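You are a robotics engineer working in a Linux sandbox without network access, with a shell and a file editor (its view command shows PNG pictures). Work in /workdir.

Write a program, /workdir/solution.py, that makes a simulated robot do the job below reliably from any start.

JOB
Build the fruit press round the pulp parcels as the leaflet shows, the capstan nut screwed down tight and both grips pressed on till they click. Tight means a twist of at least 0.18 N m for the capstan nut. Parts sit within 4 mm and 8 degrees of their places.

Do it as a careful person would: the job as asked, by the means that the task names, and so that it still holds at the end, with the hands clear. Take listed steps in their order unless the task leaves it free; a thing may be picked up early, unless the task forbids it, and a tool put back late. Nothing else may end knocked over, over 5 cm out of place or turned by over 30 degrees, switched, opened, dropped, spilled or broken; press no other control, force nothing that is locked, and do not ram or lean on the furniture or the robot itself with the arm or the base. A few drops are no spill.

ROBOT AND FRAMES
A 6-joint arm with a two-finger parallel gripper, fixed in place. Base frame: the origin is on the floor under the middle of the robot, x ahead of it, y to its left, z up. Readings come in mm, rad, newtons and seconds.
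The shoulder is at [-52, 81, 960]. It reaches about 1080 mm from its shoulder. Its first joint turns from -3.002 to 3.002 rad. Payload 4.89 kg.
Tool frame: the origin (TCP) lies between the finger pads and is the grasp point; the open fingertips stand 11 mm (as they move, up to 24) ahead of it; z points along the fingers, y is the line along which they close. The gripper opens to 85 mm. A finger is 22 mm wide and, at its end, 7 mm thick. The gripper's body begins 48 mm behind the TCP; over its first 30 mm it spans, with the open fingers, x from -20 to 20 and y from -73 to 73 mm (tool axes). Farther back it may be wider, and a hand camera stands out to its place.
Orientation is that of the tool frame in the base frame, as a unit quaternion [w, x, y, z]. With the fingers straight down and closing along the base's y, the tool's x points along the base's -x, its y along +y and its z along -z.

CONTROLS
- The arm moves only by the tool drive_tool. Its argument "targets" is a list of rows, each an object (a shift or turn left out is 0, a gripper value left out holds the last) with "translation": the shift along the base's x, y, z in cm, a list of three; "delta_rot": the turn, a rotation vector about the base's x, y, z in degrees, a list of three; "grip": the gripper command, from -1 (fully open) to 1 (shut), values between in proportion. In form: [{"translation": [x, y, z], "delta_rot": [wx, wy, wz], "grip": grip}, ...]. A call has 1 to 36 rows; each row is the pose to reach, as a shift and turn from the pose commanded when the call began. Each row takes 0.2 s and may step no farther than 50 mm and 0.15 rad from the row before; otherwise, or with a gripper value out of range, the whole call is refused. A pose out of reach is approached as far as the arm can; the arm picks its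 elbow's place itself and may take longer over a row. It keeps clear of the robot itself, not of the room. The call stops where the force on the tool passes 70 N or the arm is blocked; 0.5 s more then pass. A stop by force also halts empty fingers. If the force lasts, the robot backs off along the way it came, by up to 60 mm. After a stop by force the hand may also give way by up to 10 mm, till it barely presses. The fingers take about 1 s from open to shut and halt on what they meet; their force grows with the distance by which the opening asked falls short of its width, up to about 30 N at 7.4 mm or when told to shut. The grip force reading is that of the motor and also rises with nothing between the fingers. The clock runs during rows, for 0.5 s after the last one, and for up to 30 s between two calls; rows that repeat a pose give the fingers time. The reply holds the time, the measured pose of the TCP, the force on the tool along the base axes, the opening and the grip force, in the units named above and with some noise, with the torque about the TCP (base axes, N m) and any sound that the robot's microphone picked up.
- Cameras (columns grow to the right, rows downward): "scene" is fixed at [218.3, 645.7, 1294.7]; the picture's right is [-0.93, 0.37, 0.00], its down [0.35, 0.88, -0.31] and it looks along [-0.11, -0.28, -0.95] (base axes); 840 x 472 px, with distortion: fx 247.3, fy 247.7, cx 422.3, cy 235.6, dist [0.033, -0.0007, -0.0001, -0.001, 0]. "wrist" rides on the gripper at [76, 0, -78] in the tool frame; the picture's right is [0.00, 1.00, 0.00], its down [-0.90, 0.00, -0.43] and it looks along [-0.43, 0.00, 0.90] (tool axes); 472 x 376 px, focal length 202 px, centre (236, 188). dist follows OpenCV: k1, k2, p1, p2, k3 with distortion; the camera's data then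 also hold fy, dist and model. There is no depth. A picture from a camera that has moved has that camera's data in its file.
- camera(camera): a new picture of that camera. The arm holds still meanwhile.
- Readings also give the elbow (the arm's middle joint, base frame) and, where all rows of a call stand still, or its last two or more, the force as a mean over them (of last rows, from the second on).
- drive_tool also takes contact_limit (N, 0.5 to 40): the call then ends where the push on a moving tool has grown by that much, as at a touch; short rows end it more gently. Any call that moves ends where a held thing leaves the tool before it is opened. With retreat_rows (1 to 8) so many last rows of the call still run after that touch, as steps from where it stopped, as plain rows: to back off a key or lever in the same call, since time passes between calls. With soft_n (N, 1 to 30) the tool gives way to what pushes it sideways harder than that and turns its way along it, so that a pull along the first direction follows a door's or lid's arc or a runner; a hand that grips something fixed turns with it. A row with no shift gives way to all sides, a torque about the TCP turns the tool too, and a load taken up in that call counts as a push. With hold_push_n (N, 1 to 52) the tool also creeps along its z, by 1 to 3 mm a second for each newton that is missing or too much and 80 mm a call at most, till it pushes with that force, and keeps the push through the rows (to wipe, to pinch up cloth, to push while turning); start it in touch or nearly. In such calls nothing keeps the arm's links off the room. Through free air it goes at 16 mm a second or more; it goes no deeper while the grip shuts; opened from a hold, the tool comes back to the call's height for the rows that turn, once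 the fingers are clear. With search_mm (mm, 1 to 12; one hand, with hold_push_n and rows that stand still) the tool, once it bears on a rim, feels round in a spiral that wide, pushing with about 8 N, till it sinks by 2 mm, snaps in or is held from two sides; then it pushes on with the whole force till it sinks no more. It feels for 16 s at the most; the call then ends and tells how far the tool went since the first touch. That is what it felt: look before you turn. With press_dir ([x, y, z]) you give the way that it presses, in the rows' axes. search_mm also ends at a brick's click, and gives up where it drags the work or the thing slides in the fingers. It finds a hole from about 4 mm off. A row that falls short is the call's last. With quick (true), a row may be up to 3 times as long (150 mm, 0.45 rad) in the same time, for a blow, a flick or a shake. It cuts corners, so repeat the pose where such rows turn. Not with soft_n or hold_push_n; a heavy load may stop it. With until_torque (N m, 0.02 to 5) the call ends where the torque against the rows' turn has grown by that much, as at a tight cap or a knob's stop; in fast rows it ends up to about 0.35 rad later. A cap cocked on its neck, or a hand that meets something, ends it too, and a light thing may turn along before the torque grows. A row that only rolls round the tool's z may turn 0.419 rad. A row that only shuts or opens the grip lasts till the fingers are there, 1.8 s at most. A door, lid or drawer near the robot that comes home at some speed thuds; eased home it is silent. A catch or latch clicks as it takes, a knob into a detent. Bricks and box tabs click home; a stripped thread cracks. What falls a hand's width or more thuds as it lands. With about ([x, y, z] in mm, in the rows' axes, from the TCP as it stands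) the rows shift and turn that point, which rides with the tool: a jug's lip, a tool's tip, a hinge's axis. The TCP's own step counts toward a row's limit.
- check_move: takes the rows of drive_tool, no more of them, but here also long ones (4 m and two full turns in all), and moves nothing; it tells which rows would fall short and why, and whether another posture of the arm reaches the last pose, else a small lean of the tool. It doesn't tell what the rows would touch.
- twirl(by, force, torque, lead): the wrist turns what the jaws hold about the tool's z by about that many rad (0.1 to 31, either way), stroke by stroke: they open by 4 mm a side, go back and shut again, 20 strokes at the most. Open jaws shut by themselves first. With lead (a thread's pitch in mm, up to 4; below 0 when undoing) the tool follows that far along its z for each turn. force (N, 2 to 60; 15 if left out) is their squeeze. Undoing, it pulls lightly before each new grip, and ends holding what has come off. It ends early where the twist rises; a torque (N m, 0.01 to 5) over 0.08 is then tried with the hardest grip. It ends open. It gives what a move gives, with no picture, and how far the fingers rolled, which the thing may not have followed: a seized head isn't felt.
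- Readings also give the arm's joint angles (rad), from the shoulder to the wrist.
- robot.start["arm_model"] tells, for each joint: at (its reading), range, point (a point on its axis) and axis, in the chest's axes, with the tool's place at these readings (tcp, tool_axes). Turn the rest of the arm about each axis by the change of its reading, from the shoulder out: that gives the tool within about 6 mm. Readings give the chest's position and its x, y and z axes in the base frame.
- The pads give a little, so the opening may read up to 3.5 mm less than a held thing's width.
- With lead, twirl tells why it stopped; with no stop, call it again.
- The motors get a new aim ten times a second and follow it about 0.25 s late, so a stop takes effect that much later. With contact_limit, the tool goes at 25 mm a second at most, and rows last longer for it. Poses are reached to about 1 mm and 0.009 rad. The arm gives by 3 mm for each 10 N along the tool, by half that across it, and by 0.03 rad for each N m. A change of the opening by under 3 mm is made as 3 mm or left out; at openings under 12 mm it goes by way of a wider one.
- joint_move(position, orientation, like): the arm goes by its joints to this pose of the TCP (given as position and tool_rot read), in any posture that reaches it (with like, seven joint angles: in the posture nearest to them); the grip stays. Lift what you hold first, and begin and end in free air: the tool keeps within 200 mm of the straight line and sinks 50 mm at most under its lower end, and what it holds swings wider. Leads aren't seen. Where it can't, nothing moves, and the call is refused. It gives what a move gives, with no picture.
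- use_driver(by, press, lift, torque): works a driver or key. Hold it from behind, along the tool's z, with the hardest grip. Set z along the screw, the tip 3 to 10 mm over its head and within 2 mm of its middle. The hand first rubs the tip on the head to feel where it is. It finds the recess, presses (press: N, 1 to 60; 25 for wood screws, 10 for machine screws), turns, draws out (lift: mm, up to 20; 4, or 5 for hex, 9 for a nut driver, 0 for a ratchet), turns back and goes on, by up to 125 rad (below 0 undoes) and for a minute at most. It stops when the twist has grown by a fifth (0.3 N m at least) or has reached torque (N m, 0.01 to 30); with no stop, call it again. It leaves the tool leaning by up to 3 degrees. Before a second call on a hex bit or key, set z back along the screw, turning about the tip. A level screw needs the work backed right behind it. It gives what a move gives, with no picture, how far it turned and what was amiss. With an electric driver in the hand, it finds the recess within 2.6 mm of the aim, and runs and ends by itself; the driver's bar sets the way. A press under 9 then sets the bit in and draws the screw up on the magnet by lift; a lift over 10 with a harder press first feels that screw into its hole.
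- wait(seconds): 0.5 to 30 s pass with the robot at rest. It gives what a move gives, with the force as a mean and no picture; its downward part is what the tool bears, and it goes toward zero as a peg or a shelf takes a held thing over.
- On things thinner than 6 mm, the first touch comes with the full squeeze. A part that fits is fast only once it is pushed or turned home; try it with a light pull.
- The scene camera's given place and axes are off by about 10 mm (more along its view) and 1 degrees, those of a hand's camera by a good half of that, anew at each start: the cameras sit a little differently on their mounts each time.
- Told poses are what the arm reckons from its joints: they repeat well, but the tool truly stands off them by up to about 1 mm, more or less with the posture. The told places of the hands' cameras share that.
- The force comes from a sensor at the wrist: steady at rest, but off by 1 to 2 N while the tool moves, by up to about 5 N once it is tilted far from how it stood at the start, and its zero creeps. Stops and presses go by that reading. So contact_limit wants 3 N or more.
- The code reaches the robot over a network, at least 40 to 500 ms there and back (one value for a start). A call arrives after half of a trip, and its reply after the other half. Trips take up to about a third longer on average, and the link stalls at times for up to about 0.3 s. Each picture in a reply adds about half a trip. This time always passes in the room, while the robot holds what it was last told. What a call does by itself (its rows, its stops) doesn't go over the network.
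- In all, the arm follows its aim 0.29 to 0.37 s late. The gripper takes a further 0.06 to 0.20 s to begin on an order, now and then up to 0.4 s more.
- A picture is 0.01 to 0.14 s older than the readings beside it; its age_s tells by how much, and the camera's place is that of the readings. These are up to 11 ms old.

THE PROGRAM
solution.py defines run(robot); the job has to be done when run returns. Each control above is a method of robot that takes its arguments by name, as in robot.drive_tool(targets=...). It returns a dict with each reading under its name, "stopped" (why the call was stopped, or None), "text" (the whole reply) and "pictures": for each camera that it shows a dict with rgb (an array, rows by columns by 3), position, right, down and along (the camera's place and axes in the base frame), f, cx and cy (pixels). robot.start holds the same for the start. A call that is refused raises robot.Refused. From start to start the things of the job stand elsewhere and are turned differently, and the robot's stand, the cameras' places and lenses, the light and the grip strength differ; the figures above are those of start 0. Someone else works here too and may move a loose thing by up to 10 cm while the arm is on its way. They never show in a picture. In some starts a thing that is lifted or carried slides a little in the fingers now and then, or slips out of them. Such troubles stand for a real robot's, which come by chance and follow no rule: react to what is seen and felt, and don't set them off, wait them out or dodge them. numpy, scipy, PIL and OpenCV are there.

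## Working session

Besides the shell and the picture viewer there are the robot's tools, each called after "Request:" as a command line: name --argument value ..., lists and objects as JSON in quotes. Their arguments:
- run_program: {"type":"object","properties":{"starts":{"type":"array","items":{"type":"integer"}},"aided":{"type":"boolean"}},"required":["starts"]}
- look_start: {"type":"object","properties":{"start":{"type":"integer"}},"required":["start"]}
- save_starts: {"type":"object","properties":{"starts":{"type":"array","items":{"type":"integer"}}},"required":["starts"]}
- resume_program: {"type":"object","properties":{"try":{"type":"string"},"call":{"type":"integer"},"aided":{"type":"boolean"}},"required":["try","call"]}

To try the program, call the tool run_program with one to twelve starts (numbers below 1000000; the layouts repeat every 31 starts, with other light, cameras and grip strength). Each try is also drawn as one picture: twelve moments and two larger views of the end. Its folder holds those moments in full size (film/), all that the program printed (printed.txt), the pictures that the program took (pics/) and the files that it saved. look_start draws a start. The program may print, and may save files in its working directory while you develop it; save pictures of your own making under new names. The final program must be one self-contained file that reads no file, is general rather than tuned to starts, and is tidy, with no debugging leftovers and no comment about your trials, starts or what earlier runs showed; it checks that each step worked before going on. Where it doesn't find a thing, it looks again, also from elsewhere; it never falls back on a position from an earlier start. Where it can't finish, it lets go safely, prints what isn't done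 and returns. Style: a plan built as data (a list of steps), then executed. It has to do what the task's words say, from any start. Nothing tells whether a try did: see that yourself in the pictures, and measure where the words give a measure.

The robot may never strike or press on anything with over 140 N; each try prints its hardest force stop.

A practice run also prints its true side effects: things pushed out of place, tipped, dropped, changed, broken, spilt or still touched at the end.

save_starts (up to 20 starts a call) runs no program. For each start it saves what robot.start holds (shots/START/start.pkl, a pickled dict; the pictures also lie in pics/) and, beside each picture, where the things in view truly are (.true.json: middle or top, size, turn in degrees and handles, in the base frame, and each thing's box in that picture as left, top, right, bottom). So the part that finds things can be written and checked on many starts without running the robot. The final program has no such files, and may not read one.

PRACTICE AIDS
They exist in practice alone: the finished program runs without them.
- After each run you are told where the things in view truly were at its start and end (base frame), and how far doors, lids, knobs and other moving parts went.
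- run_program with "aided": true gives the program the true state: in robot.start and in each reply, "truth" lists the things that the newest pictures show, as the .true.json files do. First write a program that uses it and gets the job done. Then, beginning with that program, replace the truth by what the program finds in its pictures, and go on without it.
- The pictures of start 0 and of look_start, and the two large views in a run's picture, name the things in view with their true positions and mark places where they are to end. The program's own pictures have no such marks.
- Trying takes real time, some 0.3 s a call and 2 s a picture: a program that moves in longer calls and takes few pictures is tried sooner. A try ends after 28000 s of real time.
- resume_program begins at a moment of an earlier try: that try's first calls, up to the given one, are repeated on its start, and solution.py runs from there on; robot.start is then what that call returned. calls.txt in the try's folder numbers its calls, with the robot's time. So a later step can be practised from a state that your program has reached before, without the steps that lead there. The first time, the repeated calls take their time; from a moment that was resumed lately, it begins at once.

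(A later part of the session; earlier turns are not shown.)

```bash
cd /workdir; ls; wc src/*.py; cat build.sh
```

```text
__pycache__
build.sh
d16
d9
lg
pics
runs
shots
solution.py
src
src_bak1
src_bak2
src_bak3
src_bak4
src_bak5
src_bak6
src_bak7
src_bak8
src_bak9
start0
v
   244   1262   9956 src/a_geom.py
   169   1218   8524 src/b_parts.py
    67    442   3063 src/base.py
   110    694   6010 src/c_fit.py
   398   2872  24014 src/d_find.py
   208   1107   9234 src/e_arm.py
   410   3182  23439 src/f_plan.py
   333   2317  19296 src/g_scene.py
   460   2458  23017 src/h_job.py
    21     45   1212 src/x1.py
    20    177   1452 src/x10.py
    24    199   1541 src/x11.py
    20    177   1454 src/x12.py
    24    202   1503 src/x2.py
    16     75    724 src/x3.py
     8     33    356 src/x4.py
    25    113   1110 src/x5.py
    19    162   1345 src/x6.py
    35    298   1950 src/x7.py
    18     92    874 src/x8.py
    44    395   3170 src/x9.py
     2     56    329 src/xd.py
   112   1069   8531 src/z_debug.py
  2787  18645 152104 total
#!/bin/bash
# ./build.sh final | ./build.sh [STOP] [state.pkl] | EXTRA=src/x.py ./build.sh
cd /workdir; cat src/[a-h]_*.py > solution.py
if [ "$1" != final ]; then
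  cat $EXTRA /dev/null src/z_debug.py >> solution.py
  echo "STOP = ${1:-None}" >> solution.py
  if [ -n "$2" ]; then python3 -c "
import pickle,sys;b=open('$2','rb').read();print('RESUME = pickle.loads(%r)'%b);print('resume at call',pickle.loads(b)['call'],file=sys.stderr)" >> solution.py; else echo "RESUME = None" >> solution.py; fi
fi
python3 -m py_compile solution.py
```

```bash
cd /workdir; cat src/h_job.py
```

```text
# ---------------------------------------------------------------- the job

TOUCH, FIRM, PULL = 6.0, 13.0, 18.0
# Offsets along and across the camera's line of sight for the goes at lowering a part into its place.
NUDGES = [(0, 0), (0, 0), (0, 0), (1.8, 0), (-1.8, 0), (0, 1.8), (0, -1.8), (3.4, 0), (-3.4, 0)]
PITCH, TIGHT = 2.0, 0.32
GRIP_PUSHES = (14, 22, 31, 41, 52)


def sits_at(thing, place):
    count = SYMMETRY.get(thing.kind, 1)
    turned = 0 if count == ROUND else wrap(count * (heading(thing.pose) - heading(place))) / count
    return norm((thing.pose - place)[:3, 3]) < 3.2 and abs(turned) < 6.5 * DEG and thing.pose[2, 2] > np.cos(5 * DEG)


def fingertips_on(thing):
    """The tool pose with the shut fingertips on the middle of a part's top, leant as far as the arm's reach asks."""
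    top = np.array([*thing.pose[:2, 3], thing.top])
    for tilt in np.arange(0, 41, 4) * DEG:
        tool = hand_pose(top, bearing(top), tilt)
        tips = apply(tool, pad_corners(0.0))
        tool = shift(*top - tips[tips[:, 2] < tips[:, 2].min() + 0.3].mean(0)) @ tool
        if Posture(raised(tool, 30)).slack > 6:
            break
    return tool


class Job:
    """The steps of building the press."""

    def __init__(self, robot):
        self.arm = Arm(robot)
        self.scene = Scene(self.arm)
        self.part = None  # the part being worked on, whose pose is in doubt after a setback
        self.move = None  # the move being made
        self.failed = []  # the grasps of this step that did not get the part into its place
        self.dead_ends = 0  # how often in this step no grasp was found, so that the part had to be measured anew

    def persist(self, action, *arguments):
        """Does a step, with further goes after setbacks."""
        self.failed, self.dead_ends, setbacks = [], 0, set()
        for _ in range(20):
            try:
                action(self, *arguments)
                self.part = self.move = None
                return
            except Setback as setback:
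                setbacks.add(str(setback))
                self.recover()
        raise Trouble("; ".join(sorted(setbacks)))

    def recover(self):
        """Gets back to an empty hand in free air."""
        arm, scene = self.arm, self.scene
        for tries_left in (3, 2, 1, 0):
            try:
                arm.rest()
                if scene.held and (arm.gripping or (self.move.width < 7 and not arm.dropped)):
                    (self.put_back if tries_left else self.let_go)()
                elif scene.held:
                    scene.held.pose, scene.held = arm.tool @ scene.hold, None
                elif arm.gripping:
                    arm.set_opening(arm.opening + RELEASE_PLAY)
                self.rise(max(scene.finder.table + 105, lowest(arm.aim, arm.opening) + 20))
                break
            except Setback:
                continue
        if self.move:
            self.failed.append(self.move.grasp)
        scene.mislay(self.part)
        self.part = self.move = None

    # Planning

    def wary(self, grasps):
        """The grasps, with a higher cost for those that have failed."""
        return [(cost + sum(near(grasp, other, 8, 20 * DEG) for other in self.failed) ** 2, grasp, width)
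                for cost, grasp, width in grasps]

    def ways_to_fit(self, kind):
        """Moves towards fitting a part of this kind, from the most direct one on; some may be empty."""
        scene = self.scene
        rooms = [(thing, scene.room(thing)) for thing in scene.parts(kind)]
        standing = [(thing, room) for thing, room in rooms if thing.lean < SLIGHT_LEAN]
        places = sorted(scene.free_places(kind), key=lambda place: -distance_out(place[:3, 3]))
        # The far staple or grip goes first, as its place leaves the hand fewer ways to come.
        targets = [pose for place in places[:1 if kind in ("staple", "grip") else 2] for pose in alike(kind, place)]
        grasps = self.wary(grasps_of(kind))
        seating = [entry for entry in grasps if kind != "nut" or entry[1][2, 2] < -0.999]
        yield cheapest(best_transfer(room, thing, targets, seating) for thing, room in standing)
        pinches = [(thing, room, self.wary(pinches_of(thing, room.table))) for thing, room in rooms]
        if kind == "staple":
            targets = [pose for place in places for pose in alike(kind, place)]
            yield cheapest(best_pinch(room, thing, some, targets) for thing, room, some in pinches)
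            flat = self.wary(pinches_of(Thing(kind, FLAT_STAPLE), 0.0))
            yield cheapest(best_detour(room, thing, some, room.free_spots(kind), targets, flat) for thing, room, some in pinches)
        else:
            yield cheapest(best_detour(room, thing, grasps, room.free_spots(kind), targets, seating) for thing, room in standing)
        yield cheapest(best_pinch(room, thing, some) for thing, room, some in pinches)
        skewed = [(thing, room, self.wary(pinches_of(thing, room.table, SKEWS))) for thing, room in rooms]
        yield cheapest(best_pinch(room, thing, some) for thing, room, some in skewed)
        yield cheapest(best_pinch(room, thing, self.wary(pinches_of(thing, room.table, depths=(4, 0)))) for thing, room in rooms)
        yield cheapest(self.best_clearing(thing, some + more) for (thing, _, some), (_, _, more) in zip(pinches, skewed))

    def best_clearing(self, wanted, pinches):
        """The easiest way to move aside a part that keeps the hand from the wanted one."""
        scene = self.scene
        others = [other for other in scene.loose if other is not wanted and other.kind != "staple" and other.lean < SLIGHT_LEAN]
        bare = scene.room().only([thing for thing in scene.things(wanted) if thing not in others])
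        move, moves = best_pinch(bare, wanted, pinches), []
        if not move.thing:
            return move
        tool, opening = move.source @ move.grasp, opened(move.width)
        arm = [np.linspace(start, end, 9) for start, end, _ in Posture(tool).links]
        shunned = np.vstack(arm + [apply(tool, hand_bulk(round(opening)).corners)])[:, :2]

        def in_the_way(thing):
            return bare.only([thing]).crowding(tool, opening, back=move.back) == np.inf

        for other in filter(in_the_way, others):
            room = scene.room(other)
            spots = (spot for spot in room.free_spots(other.kind, shunned) if not in_the_way(Thing(other.kind, spot)))
            moves.append(best_detour(room, other, self.wary(grasps_of(other.kind)), spots))
        return cheapest(moves)

    def choose_move(self, kind):
        """The most direct move that is not too hard, else the easiest one."""
        moves = []
        for move in self.ways_to_fit(kind):
            moves.append(move._replace(cost=move.cost + 3 * len(moves)))
            if cheapest(moves).cost < 20 + 4 * len(moves):
                break
        if not cheapest(moves).thing:
            self.part, self.dead_ends = self.scene.parts(kind)[0], self.dead_ends + 1
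            raise (Setback if self.dead_ends < 4 else Trouble)(f"there is no way to take hold of the {kind}")
        return cheapest(moves)

    # Handling

    def reach_for(self, thing, tool, opening, back=STRAIGHT_UP):
        """Looks at a part once more and brings the hand to this pose by it."""
        arm, scene, planned = self.arm, self.scene, thing.pose
        outside = shift(*back) @ tool
        hover = max(8, thing.top + 22 - lowest(outside, opening))
        wide = scene.room().gaps(raised(outside, hover), hand_bulk(85)).min() > 10
        scene.go(within_reach(raised(outside, hover)), 85.0 if wide else opening)
        view = arm.look()
        if not scene.recheck(view, thing):
            self.part = thing
            raise Setback(f"the {thing.kind} was not where it had been")
        scene.watch_neighbours(view, thing)
        change = thing.pose @ inverse(planned)
        change = raised(change, max(0, scene.finder.table + 2 - lowest(change @ tool, opening)))
        tool, outside = change @ tool, shift(*back) @ change @ tool
        if not near(thing.pose, planned, 7, 0.15) or scene.room(thing).crowding(tool, opening, 1.0, back) == np.inf:
            self.move = None
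            raise Setback(f"the {thing.kind} needs another grasp")
        self.part = thing
        arm.move(within_reach(raised(outside, hover - 8)), opening=opening)
        if back.any() and arm.feel(outside, TOUCH, slow_end=0):
            raise Setback(f"the hand met something on its way down to the {thing.kind}")
        if arm.feel(tool, TOUCH, slow_end=0):
            if back.any():
                arm.move(outside, step=10.0)
            raise Setback(f"the hand met something on its way in to the {thing.kind}")

    def take(self, move):
        """Picks a part up."""
        arm, scene, thing, self.move = self.arm, self.scene, move.thing, move
        self.reach_for(thing, move.source @ move.grasp, opened(move.width), move.back)
        arm.set_opening(0.0)
        if not (self.has_hold() and arm.opening < move.width + 6):
            arm.set_opening(opened(move.width))
            arm.move(shift(*move.back) @ arm.aim, step=10.0)
            raise Setback(f"the fingers missed the {thing.kind}")
        scene.held, scene.hold, arm.clicks, arm.dropped = thing, inverse(move.grasp), 0, False
        self.move = move._replace(source=shift(*move.out[:2]) @ arm.aim @ scene.hold)
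        for offset in (move.out, max(0, 25 - move.out[2]) * UP):
            if offset.any() and arm.feel(within_reach(shift(*offset) @ arm.aim), PULL, slow_end=0):
                self.move = move._replace(source=arm.aim @ scene.hold)
                raise Setback(f"the {thing.kind} did not come up with the hand")
        self.check_hold()

    def has_hold(self):
        return self.arm.opening > 0.4 * self.move.width - 2

    def check_hold(self):
        """Measures how the part sits in the hand; gives the picture."""
        view = self.arm.look()
        if not (self.has_hold() and self.scene.refit_held(view)):
            raise Setback(f"the {self.scene.held.kind} has slipped")
        self.move = self.move._replace(width=min(self.move.width, self.arm.opening + 3.5))
        return view

    def rise(self, level):
        """Goes straight up till the fingertips are at this level."""
        lack = level - lowest(self.arm.aim, self.arm.opening)
        if lack > 0:
            self.arm.move(within_reach(raised(self.arm.aim, lack), CARRYING_LEAN), step=10.0)

    def let_go(self):
        """Opens the fingers a little and draws clear of the part."""
        arm, scene = self.arm, self.scene
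        thing, scene.held = scene.held, None
        thing.pose = arm.tool @ scene.hold
        opening = opened(max(arm.opening, self.move.width), RELEASE_PLAY)
        arm.set_opening(opening)
        back = withdrawal(thing.kind, thing.pose, inverse(scene.hold), opening)
        if back.any():
            arm.feel(shift(*back) @ arm.aim, TOUCH, slow_end=0)
        self.rise(thing.top + 25)
        return thing

    def put_down(self, spot):
        """Sets the part in the hand on the table, at this spot if the hand can get there."""
        arm, scene = self.arm, self.scene
        thing, room, grasp = scene.held, scene.room(), inverse(scene.hold)
        tool, opening = spot @ grasp, opened(self.move.width, RELEASE_PLAY)
        if awkwardness(tool) + room.crowding(tool, opening, 0.5, withdrawal(thing.kind, spot, grasp, opening)) == np.inf:
            spot = best_release(room, thing, grasp, self.move.width)[1]
            if spot is None:
                raise Setback(f"there is no room to put the {thing.kind} down")
        scene.go(within_reach(raised(spot, 25) @ grasp))
        seen = scene.refit_held(arm.look())
        if seen:
            arm.move(raised(spot, 14) @ inverse(scene.hold))
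        arm.feel(raised(spot, -3) @ inverse(scene.hold), TOUCH, slow_end=10)
        if arm.dropped or not self.has_hold():
            raise Setback(f"the {thing.kind} has slipped")
        self.let_go().pose = spot
        if not seen or thing.lean > 0.02 or thing.bottom > room.table + 1:
            scene.mislay(thing)

    def put_back(self):
        """Takes the part in the hand back to where it came from."""
        taken_at = self.move.source @ self.move.grasp
        self.scene.go(within_reach(raised(taken_at, 25 + self.scene.held.shape.radius)), high=True)
        self.arm.feel(raised(taken_at, -1), TOUCH, slow_end=12)
        self.let_go()

    # Fitting

    def lower_into(self, place):
        """Brings the part in the hand down into its place on the press; gives that place in its carrier's frame."""
        arm, scene = self.arm, self.scene
        kind, opening = scene.held.kind, opened(self.move.width, RELEASE_PLAY)
        carrier, _, stations, entered = SEATS[kind]
        local = inverse(scene.frame(carrier)) @ place
        pushable = kind != "grip"  # a grip would only tip in the fingers

        def tool_at(outward, upward, nudge=(0, 0)):
            spot = scene.frame(carrier) @ local
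            out = (spot - scene.axis)[:2, 3] / max(1.0, gap(spot, scene.axis))
            return within_reach(shift(*outward * out + nudge, upward) @ spot @ inverse(scene.hold), CARRYING_LEAN)

        def height():
            return (arm.tool @ scene.hold - scene.frame(carrier) @ local)[2, 3]

        scene.go(tool_at(stations[0][0], stations[0][1] + 8))
        for attempt, (ahead, aside) in enumerate(NUDGES):
            if not scene.refit_press(self.check_hold()):
                scene.press_astray = True
                raise Setback("the press was not where it had been")
            room = scene.room()
            if room.crowding(tool_at(0, 0), opening, -0.7) == np.inf:
                _, place = room.easiest(kind, alike(kind, scene.frame(carrier) @ local), inverse(scene.hold), opening)
                if place is None:
                    raise Setback(f"the {kind} has turned too far in the fingers")
                local = inverse(scene.frame(carrier)) @ place
                scene.go(tool_at(stations[0][0], stations[0][1] + 8))
                continue
            closing = tool_at(0, 0)[:3, 1]
            nudge = (ahead * np.cross(closing, UP) + aside * closing)[:2]
            arm.move(tool_at(*stations[0], nudge))
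            if not any(arm.feel(tool_at(*station, nudge), TOUCH, slow_end=0) for station in stations[1:-1]):
                arm.feel(tool_at(stations[-1][0], -3, nudge), TOUCH, slow_start=12 if len(stations) == 2 else 6, slow_end=8)
            if pushable and not arm.dropped and height() > entered and attempt in (1, 4):
                arm.press_down(FIRM, search_mm=3)
            if pushable and not arm.dropped and height() > (entered if kind == "nut" else 2.5):
                arm.feel(raised(arm.aim, -4 - height()), FIRM, slow_start=6, slow_end=8)
            if arm.dropped or not self.has_hold():
                raise Setback(f"the {kind} has slipped")
            if height() < entered:
                return local
            arm.move(raised(arm.aim, stations[0][1] + 3 - height()), step=10.0)
        raise Setback(f"the {kind} does not go into its place")

    def bring(self, kind):
        """Fetches a part and lowers it into its place, which it gives in its carrier's frame; the part is still held."""
        for _ in range(6):
            self.part = self.move = None
            move = self.choose_move(kind)
            self.take(move)
            if self.scene.over_press(move.target[:3, 3]):
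                return self.lower_into(move.target)
            self.put_down(move.target)
            self.failed.append(move.grasp)
        raise Setback(f"the {kind} could not be brought to the press")

    def leave(self, local):
        """Leaves the part in the hand at its place on the press."""
        thing = self.let_go()
        thing.pose = self.scene.frame(SEATS[thing.kind].carrier) @ local
        self.scene.add_to_press(thing, local)
        return thing

    def found_seated(self, kind):
        """A part of this kind that has dropped right into its place, if any; from now on it counts as put there."""
        scene = self.scene
        for thing, place in itertools.product(scene.parts(kind), scene.free_places(kind)):
            if sits_at(thing, place):
                place = max(alike(kind, place), key=lambda same: same[:3, 0] @ thing.pose[:3, 0])
                thing.pose = shift(*thing.pose[:2, 3], place[2, 3]) @ turn(z=heading(thing.pose))
                scene.add_to_press(thing, inverse(scene.frame(SEATS[kind].carrier)) @ place)
                self.part = thing
                return thing
        return None

    def sits_right(self, thing):
        """Looks from up to three sides whether the part sits at its place."""
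        scene = self.scene
        for aside in np.array([0, 65, -65]) * DEG:
            view = scene.overlook(thing.middle, aside, 230)
            scene.refit_press(view)
            place = scene.frame(SEATS[thing.kind].carrier) @ thing.place
            agreement = scene.refit_on_press(view, thing, [place] + [place @ change for change in LOOKALIKES.get(thing.kind, ())])
            if agreement < 0.55:
                agreement = scene.refit_on_press(view, thing, [raised(place, up) for up in (0, 5, 10, 16)], (4, 4, 3, 0.1))
            if agreement > 0.45 and sits_at(thing, place):
                thing.pose = raised(thing.pose, (place - thing.pose)[2, 3])
                return True
        return False

    def reach_hub(self, nut):
        """Brings the open fingers round the nut's hub, across its arms."""
        def tool():
            return raised(min((pose @ grasps_of("nut")[0][1] for pose in alike("nut", nut.pose)), key=awkwardness), 1)
        self.scene.go(raised(tool(), 65), opened(HOLDS["nut"][0]))
        self.scene.refit_press(self.arm.look())
        self.arm.move(raised(tool(), 30))
        if self.arm.feel(tool(), TOUCH, slow_end=0):
            raise Setback("the hand met something on its way down to the nut")

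    def look_at_nut(self, nut):
        self.rise(nut.top + 25)
        view = self.scene.overlook(nut.middle, near=200)
        self.scene.refit_nut(view, nut)
        self.scene.refit_press(view)
        return self.scene.refit_nut(view, nut)

    # The steps

    def look_round(self):
        self.scene.take_stock(self.scene.measure_pan(self.scene.spot_pan()))

    def fit(self, kind):
        """Puts a part in its place on the press."""
        if not (self.found_seated(kind) or self.sits_right(self.leave(self.bring(kind)))):
            raise Setback(f"the {kind} does not stay in its place")

    def screw_down_nut(self):
        """Sets the nut on the spindle, if it is not there yet, and twirls it till it is tight on the plate."""
        arm, scene = self.arm, self.scene
        for nut in scene.on_press("nut"):
            if not self.look_at_nut(nut):
                self.part = nut
                raise Setback("the nut is not on the spindle")
            self.reach_hub(nut)
        if not scene.on_press("nut"):
            self.bring("nut")
            scene.held.pose = arm.tool @ scene.hold
            scene.add_to_press(scene.held, np.eye(4))
            scene.held = self.part = None
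        nut, seat = scene.on_press("nut")[0], (scene.axis @ SEATS["nut"].places[0])[2, 3]
        over_nut = (arm.tool - nut.pose)[2, 3]
        for _ in range(6):
            level = arm.tool[2, 3]
            tight = arm.twirl(by=19, lead=PITCH, torque=TIGHT)
            nut.pose = raised(nut.pose, arm.tool[2, 3] - level)
            seen = scene.refit_nut(arm.look(), nut)
            if not seen or (tight and nut.pose[2, 3] - seat < 3):
                break
            if tight:
                arm.twirl(by=-5, lead=-PITCH)
            else:
                arm.move(raised(arm.aim, min(0, nut.pose[2, 3] + over_nut + 1 - arm.aim[2, 3])))
        if not (self.look_at_nut(nut) and tight and nut.pose[2, 3] - seat < 3):
            raise Setback("the nut does not come down tight on the plate")

    def press_on_grip(self):
        """Sets a grip on a pin and presses on its top till it clicks."""
        arm, scene = self.arm, self.scene
        seated = self.found_seated("grip")
        grip = seated or self.leave(self.bring("grip"))
        scene.go(raised(fingertips_on(grip), 22), 85.0)
        view = arm.look()
        scene.refit_press(view)
        if scene.refit_on_press(view, grip) < 0.35 and not seated:
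            raise Setback("the grip does not stand on its pin")
        arm.set_opening(0.0)
        arm.move(raised(fingertips_on(grip), 12))
        touching = arm.feel(raised(fingertips_on(grip), -6), TOUCH, slow_end=12)
        for force in GRIP_PUSHES:
            if touching and not arm.clicks and abs(lowest(arm.tool, 0.0) - grip.top) < 7:
                arm.press_down(force)
        self.rise(grip.top + 25)
        if not arm.clicks:
            raise Setback("the grip did not click")
        arm.clicks = 0

    def check_nut(self):
        """Twists the nut once more, in case the work on the grips has loosened it."""
        arm, scene = self.arm, self.scene
        nut = scene.on_press("nut")[0]
        self.reach_hub(nut)
        arm.set_opening(0.0)
        before = arm.tool
        tight = not arm.follow([arm.aim @ turn(z=0.015 * (row + 1)) for row in range(36)], until_torque=TIGHT)
        for thing in [nut] + scene.on_press("grip"):
            thing.pose = about(nut.pose[:3, 3], turn(z=heading(arm.tool @ inverse(before)))) @ thing.pose
        arm.set_opening(opened(HOLDS["nut"][0], RELEASE_PLAY))
        self.rise(nut.top + 110)
        if not tight:
            raise Setback("the nut has come loose")


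PLAN = [
    ("find the pan and the parts", Job.look_round),
    ("drain disc over the spindle", Job.fit, "disc"),
    ("first pulp parcel", Job.fit, "parcel"),
    ("second pulp parcel", Job.fit, "parcel"),
    ("first basket half", Job.fit, "half"),
    ("second basket half", Job.fit, "half"),
    ("first locking staple", Job.fit, "staple"),
    ("second locking staple", Job.fit, "staple"),
    ("first pressing board", Job.fit, "board"),
    ("second pressing board", Job.fit, "board"),
    ("first pressing block", Job.fit, "block"),
    ("second pressing block", Job.fit, "block"),
    ("pressure plate", Job.fit, "plate"),
    ("capstan nut screwed down tight", Job.screw_down_nut),
    ("first grip pressed on", Job.press_on_grip),
    ("second grip pressed on", Job.press_on_grip),
    ("check that the nut is still tight", Job.check_nut),
]


def run(robot):
    job = Job(robot)
    for number, (_, action, *arguments) in enumerate(PLAN):
        try:
            job.persist(action, *arguments)
        except (Trouble, robot.Refused) as trouble:
            job.recover()
            print("Stopped:", trouble)
            print("Not done:", "; ".join(step[0] for step in PLAN[number:]))
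            return
    print("The press is built.")
```

```bash
cd /workdir; ls runs | tail -20; for t in 049_start208 049_start216; do echo == $t; grep -E 'held grip|move grip|lowered|!!!!!' runs/$t/log.txt | tail -45 | cut -c1-200; done
```

```text
048_start204
048_start205
048_start206
048_start207
048_start241
048_start271
048_start275
048_start298
049_start205
049_start208
049_start209
049_start210
049_start211
049_start212
049_start214
049_start215
049_start216
049_start217
049_start218
049_start219
== 049_start208
[49 117s] lowered disc [ 0.3 -0.1  0.4]
[67 152s] lowered parcel [-0.1 -0.7 -0.5]
[85 190s] lowered parcel [-0.1  0.7  0.2]
[103 229s] lowered half [-0.1 -0.8 -0.2]
[121 269s] lowered half [0.4 0.8 0.6]
[138 306s] lowered staple [ 0.6 -0.5  1.1]
[155 339s] lowered staple [ 0.4 -0.5  0.4]
[173 376s] lowered board [0.  0.2 0.7]
[191 411s] lowered board [-0.3  0.   0.2]
[208 444s] lowered block [-0.8 -0.1  1.3]
[216 460s] !!!!! Setback the block was not where it had been
[236 508s] lowered block [0.4 0.  0.9]
[253 543s] lowered plate [-0.1 -0.2  0.7]
[270 573s] lowered nut [-0.  -0.3 12. ]
[283 758s] move grip lean 0 cost 3.9 tilt 14 cam low w 23 back [0. 0. 0.] -> press tilt 72 lean 86 at [ 566. -126.  750.] r 522 cpu 0.2
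[290 770s] held grip True [-0.1  0.1 -0.2] [-0.3  0.2  0.4] ag 0.84 n 132 fits 2 op 23.6 Fz -0.5
[292 780s] !!!!! Setback the arm was stopped: test drop
[302 800s] move grip lean 0 cost 5.2 tilt 14 cam high w 23 back [0. 0. 0.] -> press tilt 72 lean 86 at [ 811. -278.  751.] r 800 cpu 0.3
[309 816s] held grip True [-1.1  0.3  1.8] [-1.1 -4.  -0.2] ag 0.65 n 135 fits 1 op 23.6 Fz -1.1
[311 824s] held grip True [ 0.2 -0.   0. ] [ 0.1 -0.  -0.1] ag 0.71 n 136 fits 2 op 23.6 Fz 0.8
[315 829s] held grip True [ 0.1  0.  -0.1] [0.  0.  0.1] ag 0.74 n 136 fits 2 op 23.6 Fz 0.6
[319 834s] held grip True [ 0.1 -0.  -0.1] [0.  0.1 0.1] ag 0.74 n 136 fits 2 op 23.6 Fz 0.8
[323 840s] held grip True [ 0.1 -0.  -0.1] [-0.1  0.1 -0.2] ag 0.74 n 136 fits 2 op 23.6 Fz 0.7
[327 845s] held grip True [ 0.  -0.  -0.1] [0.  0.1 0.2] ag 0.72 n 136 fits 2 op 23.6 Fz 1.1
[331 850s] held grip True [ 0.1 -0.  -0. ] [-0.   0.1  0. ] ag 0.74 n 136 fits 2 op 23.6 Fz 0.9
[335 855s] held grip True [-0.  -0.  -0.1] [0.1 0.1 0.1] ag 0.71 n 136 fits 2 op 23.6 Fz 0.6
[339 860s] held grip True [ 0.1  0.  -0. ] [-0.1  0.1 -0.2] ag 0.72 n 136 fits 2 op 23.6 Fz 1.0
[341 866s] lowered grip [2.5 1.5 1. ]
[353 887s] move grip lean 0 cost 10.7 tilt 14 cam low w 23 back [0. 0. 0.] -> [705. 410. 748.] tilt 14 lean 0 at [808. -82. 749.] r 753 cpu 1.2
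[361 901s] held grip True [ 0.1  0.1 -0. ] [-0.9  0.1  0.3] ag 0.66 n 140 fits 2 op 23.6 Fz -0.1
[363 910s] held grip True [-0.  -0.2 -0.2] [-0.  -0.2  0.2] ag 0.81 n 140 fits 2 op 23.6 Fz 0.0
[367 918s] move grip lean 0 cost 3.6 tilt 0 cam low w 23 back [0. 0. 0.] -> press tilt 86 lean 86 at [722. 420. 749.] r 785 cpu 0.0
[375 929s] held grip True [-0.2  0.3 -0.3] [ 0.3 -0.1 -0.3] ag 0.81 n 139 fits 2 op 23.6 Fz -0.5
[377 936s] !!!!! Setback the arm was stopped: test drop
[386 951s] !!!!! Setback there is no way to take hold of the grip
[394 993s] !!!!! Setback there is no way to take hold of the grip
[402 1035s] !!!!! Setback there is no way to take hold of the grip
[410 1076s] !!!!! Trouble there is no way to take hold of the grip
== 049_start216
[111 240s] lowered parcel [ 0.6  0.5 -0.1]
[129 277s] lowered half [ 0.1  0.4 -0.5]
[148 318s] lowered half [-0.4 -0.8 -0.1]
[165 354s] lowered staple [0.5 0.2 1.2]
[182 388s] lowered staple [0.1 0.4 1.6]
[201 429s] lowered board [0.2 0.3 0.5]
[227 479s] lowered board [-0.3 -1.4  3.6]
[244 512s] lowered block [0.5 0.4 1.6]
[261 541s] lowered block [ 0.1 -0.   1. ]
[278 573s] lowered plate [-0.2  0.3  1.4]
[291 592s] !!!!! Setback the nut has slipped
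[293 596s] !!!!! Setback the arm was stopped: stopped in row 1: the held thing left the tool; the commanded pose is now the measured one
[313 637s] lowered nut [ 1.1 -0.  11.5]
[326 805s] move grip lean 0 cost 3.8 tilt 14 cam low w 23 back [0. 0. 0.] -> press tilt 72 lean 86 at [783. 239. 752.] r 761 cpu 0.2
[333 817s] held grip True [-0.6  0.4 -0.4] [-2.6  0.6  1. ] ag 0.91 n 136 fits 2 op 23.6 Fz -1.1
[335 827s] !!!!! Setback the arm was stopped: test drop
[351 869s] move grip lean 0 cost 5.4 tilt 14 cam high w 23 back [0. 0. 0.] -> press tilt 72 lean 86 at [563. 179. 752.] r 534 cpu 0.2
[358 885s] held grip True [-1.1  0.1  2.6] [-1.6 -5.4 -1.4] ag 0.82 n 137 fits 1 op 23.6 Fz -0.5
[360 893s] held grip True [ 0.  -0.1 -0.1] [-0.6  0.  -0.2] ag 0.76 n 138 fits 2 op 23.6 Fz -0.8
[364 898s] held grip True [ 0.  -0.  -0.1] [-0.6  0.  -0. ] ag 0.74 n 138 fits 2 op 23.6 Fz -1.1
[368 902s] held grip True [ 0.  -0.  -0.1] [-0.5 -0.  -0.2] ag 0.80 n 138 fits 2 op 23.6 Fz -1.1
[372 907s] held grip True [ 0.  -0.1 -0.1] [-0.1  0.  -0.2] ag 0.74 n 137 fits 2 op 23.6 Fz -1.3
[376 911s] held grip True [ 0. -0. -0.] [-0.3  0.   0.1] ag 0.76 n 137 fits 2 op 23.6 Fz -1.3
[380 916s] held grip True [-0. -0. -0.] [-0.1  0.  -0.1] ag 0.75 n 137 fits 2 op 23.6 Fz -1.3
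[384 920s] held grip True [ 0.  0. -0.] [-0.1  0.  -0.2] ag 0.72 n 138 fits 2 op 23.6 Fz -1.4
[388 925s] held grip True [ 0.  -0.  -0.1] [-0. -0. -0.] ag 0.74 n 137 fits 2 op 23.6 Fz -1.3
[392 929s] held grip True [ 0. -0. -0.] [-0.1  0.   0.2] ag 0.75 n 137 fits 2 op 23.6 Fz -1.3
[395 934s] !!!!! Setback the grip does not go into its place
[408 962s] move grip lean 0 cost 6.1 tilt 14 cam low w 23 back [0. 0. 0.] -> press tilt 72 lean 86 at [564. 183. 751.] r 536 cpu 0.2
[415 979s] held grip True [0.6 0.3 0.3] [-0.9  0.2  0.3] ag 0.91 n 125 fits 2 op 23.2 Fz 0.0
[417 987s] held grip True [ 0.  -0.  -0.1] [ 0.4  0.2 -0.5] ag 0.90 n 125 fits 2 op 23.2 Fz -0.5
[421 992s] held grip True [ 1.7  0.2 -2.3] [-1.5  3.9  0.9] ag 0.88 n 131 fits 1 op 23.2 Fz -1.3
[423 997s] lowered grip [ 0.1 -0.7  1.9]
[435 1019s] move grip lean 0 cost 17.6 tilt 29 cam high w 23 back [0. 0. 0.] -> [229. 654. 750.] tilt 21 lean 22 at [519. 742. 751.] r 873 cpu 5.2
[443 1038s] held grip True [0.2 0.1 0.5] [-1.7  0.2  0.1] ag 0.88 n 115 fits 2 op 22.4 Fz 0.1
[445 1044s] held grip True [-0.1  0.   0.2] [-0.9  0.2 -0.8] ag 0.95 n 112 fits 2 op 22.4 Fz -0.2
[456 1067s] move grip lean 0 cost 2.7 tilt nan cam low w 23 back [0. 0. 0.] -> press tilt 86 lean 86 at [228. 674. 751.] r 694 cpu 1.9
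[463 1080s] held grip True [0.1 0.2 0.1] [ 0.2  0.  -1.4] ag 0.91 n 139 fits 2 op 23.6 Fz -0.3
[465 1085s] !!!!! Setback the arm was stopped: test drop
[480 1117s] move grip lean 0 cost 3.6 tilt 14 cam low w 23 back [0. 0. 0.] -> press tilt 72 lean 86 at [247. 535. 751.] r 567 cpu 0.1
[487 1131s] held grip True [0.5 0.3 0.4] [-1.3  0.2  1.6] ag 0.92 n 121 fits 2 op 23.2 Fz -0.4
[490 1140s] held grip True [-0.   0.  -0.2] [ 0.8  0.1 -0.1] ag 0.89 n 122 fits 2 op 23.2 Fz -0.7
[494 1146s] held grip True [ 1.5  0.2 -1.8] [-0.2  3.5 -0.3] ag 0.87 n 128 fits 1 op 23.2 Fz -0.3
[498 1151s] held grip True [ 0. -0.  0.] [0.1 0.2 0.1] ag 0.89 n 129 fits 2 op 23.2 Fz -0.2
[500 1156s] lowered grip [ 0.2 -0.1  2.4]
```

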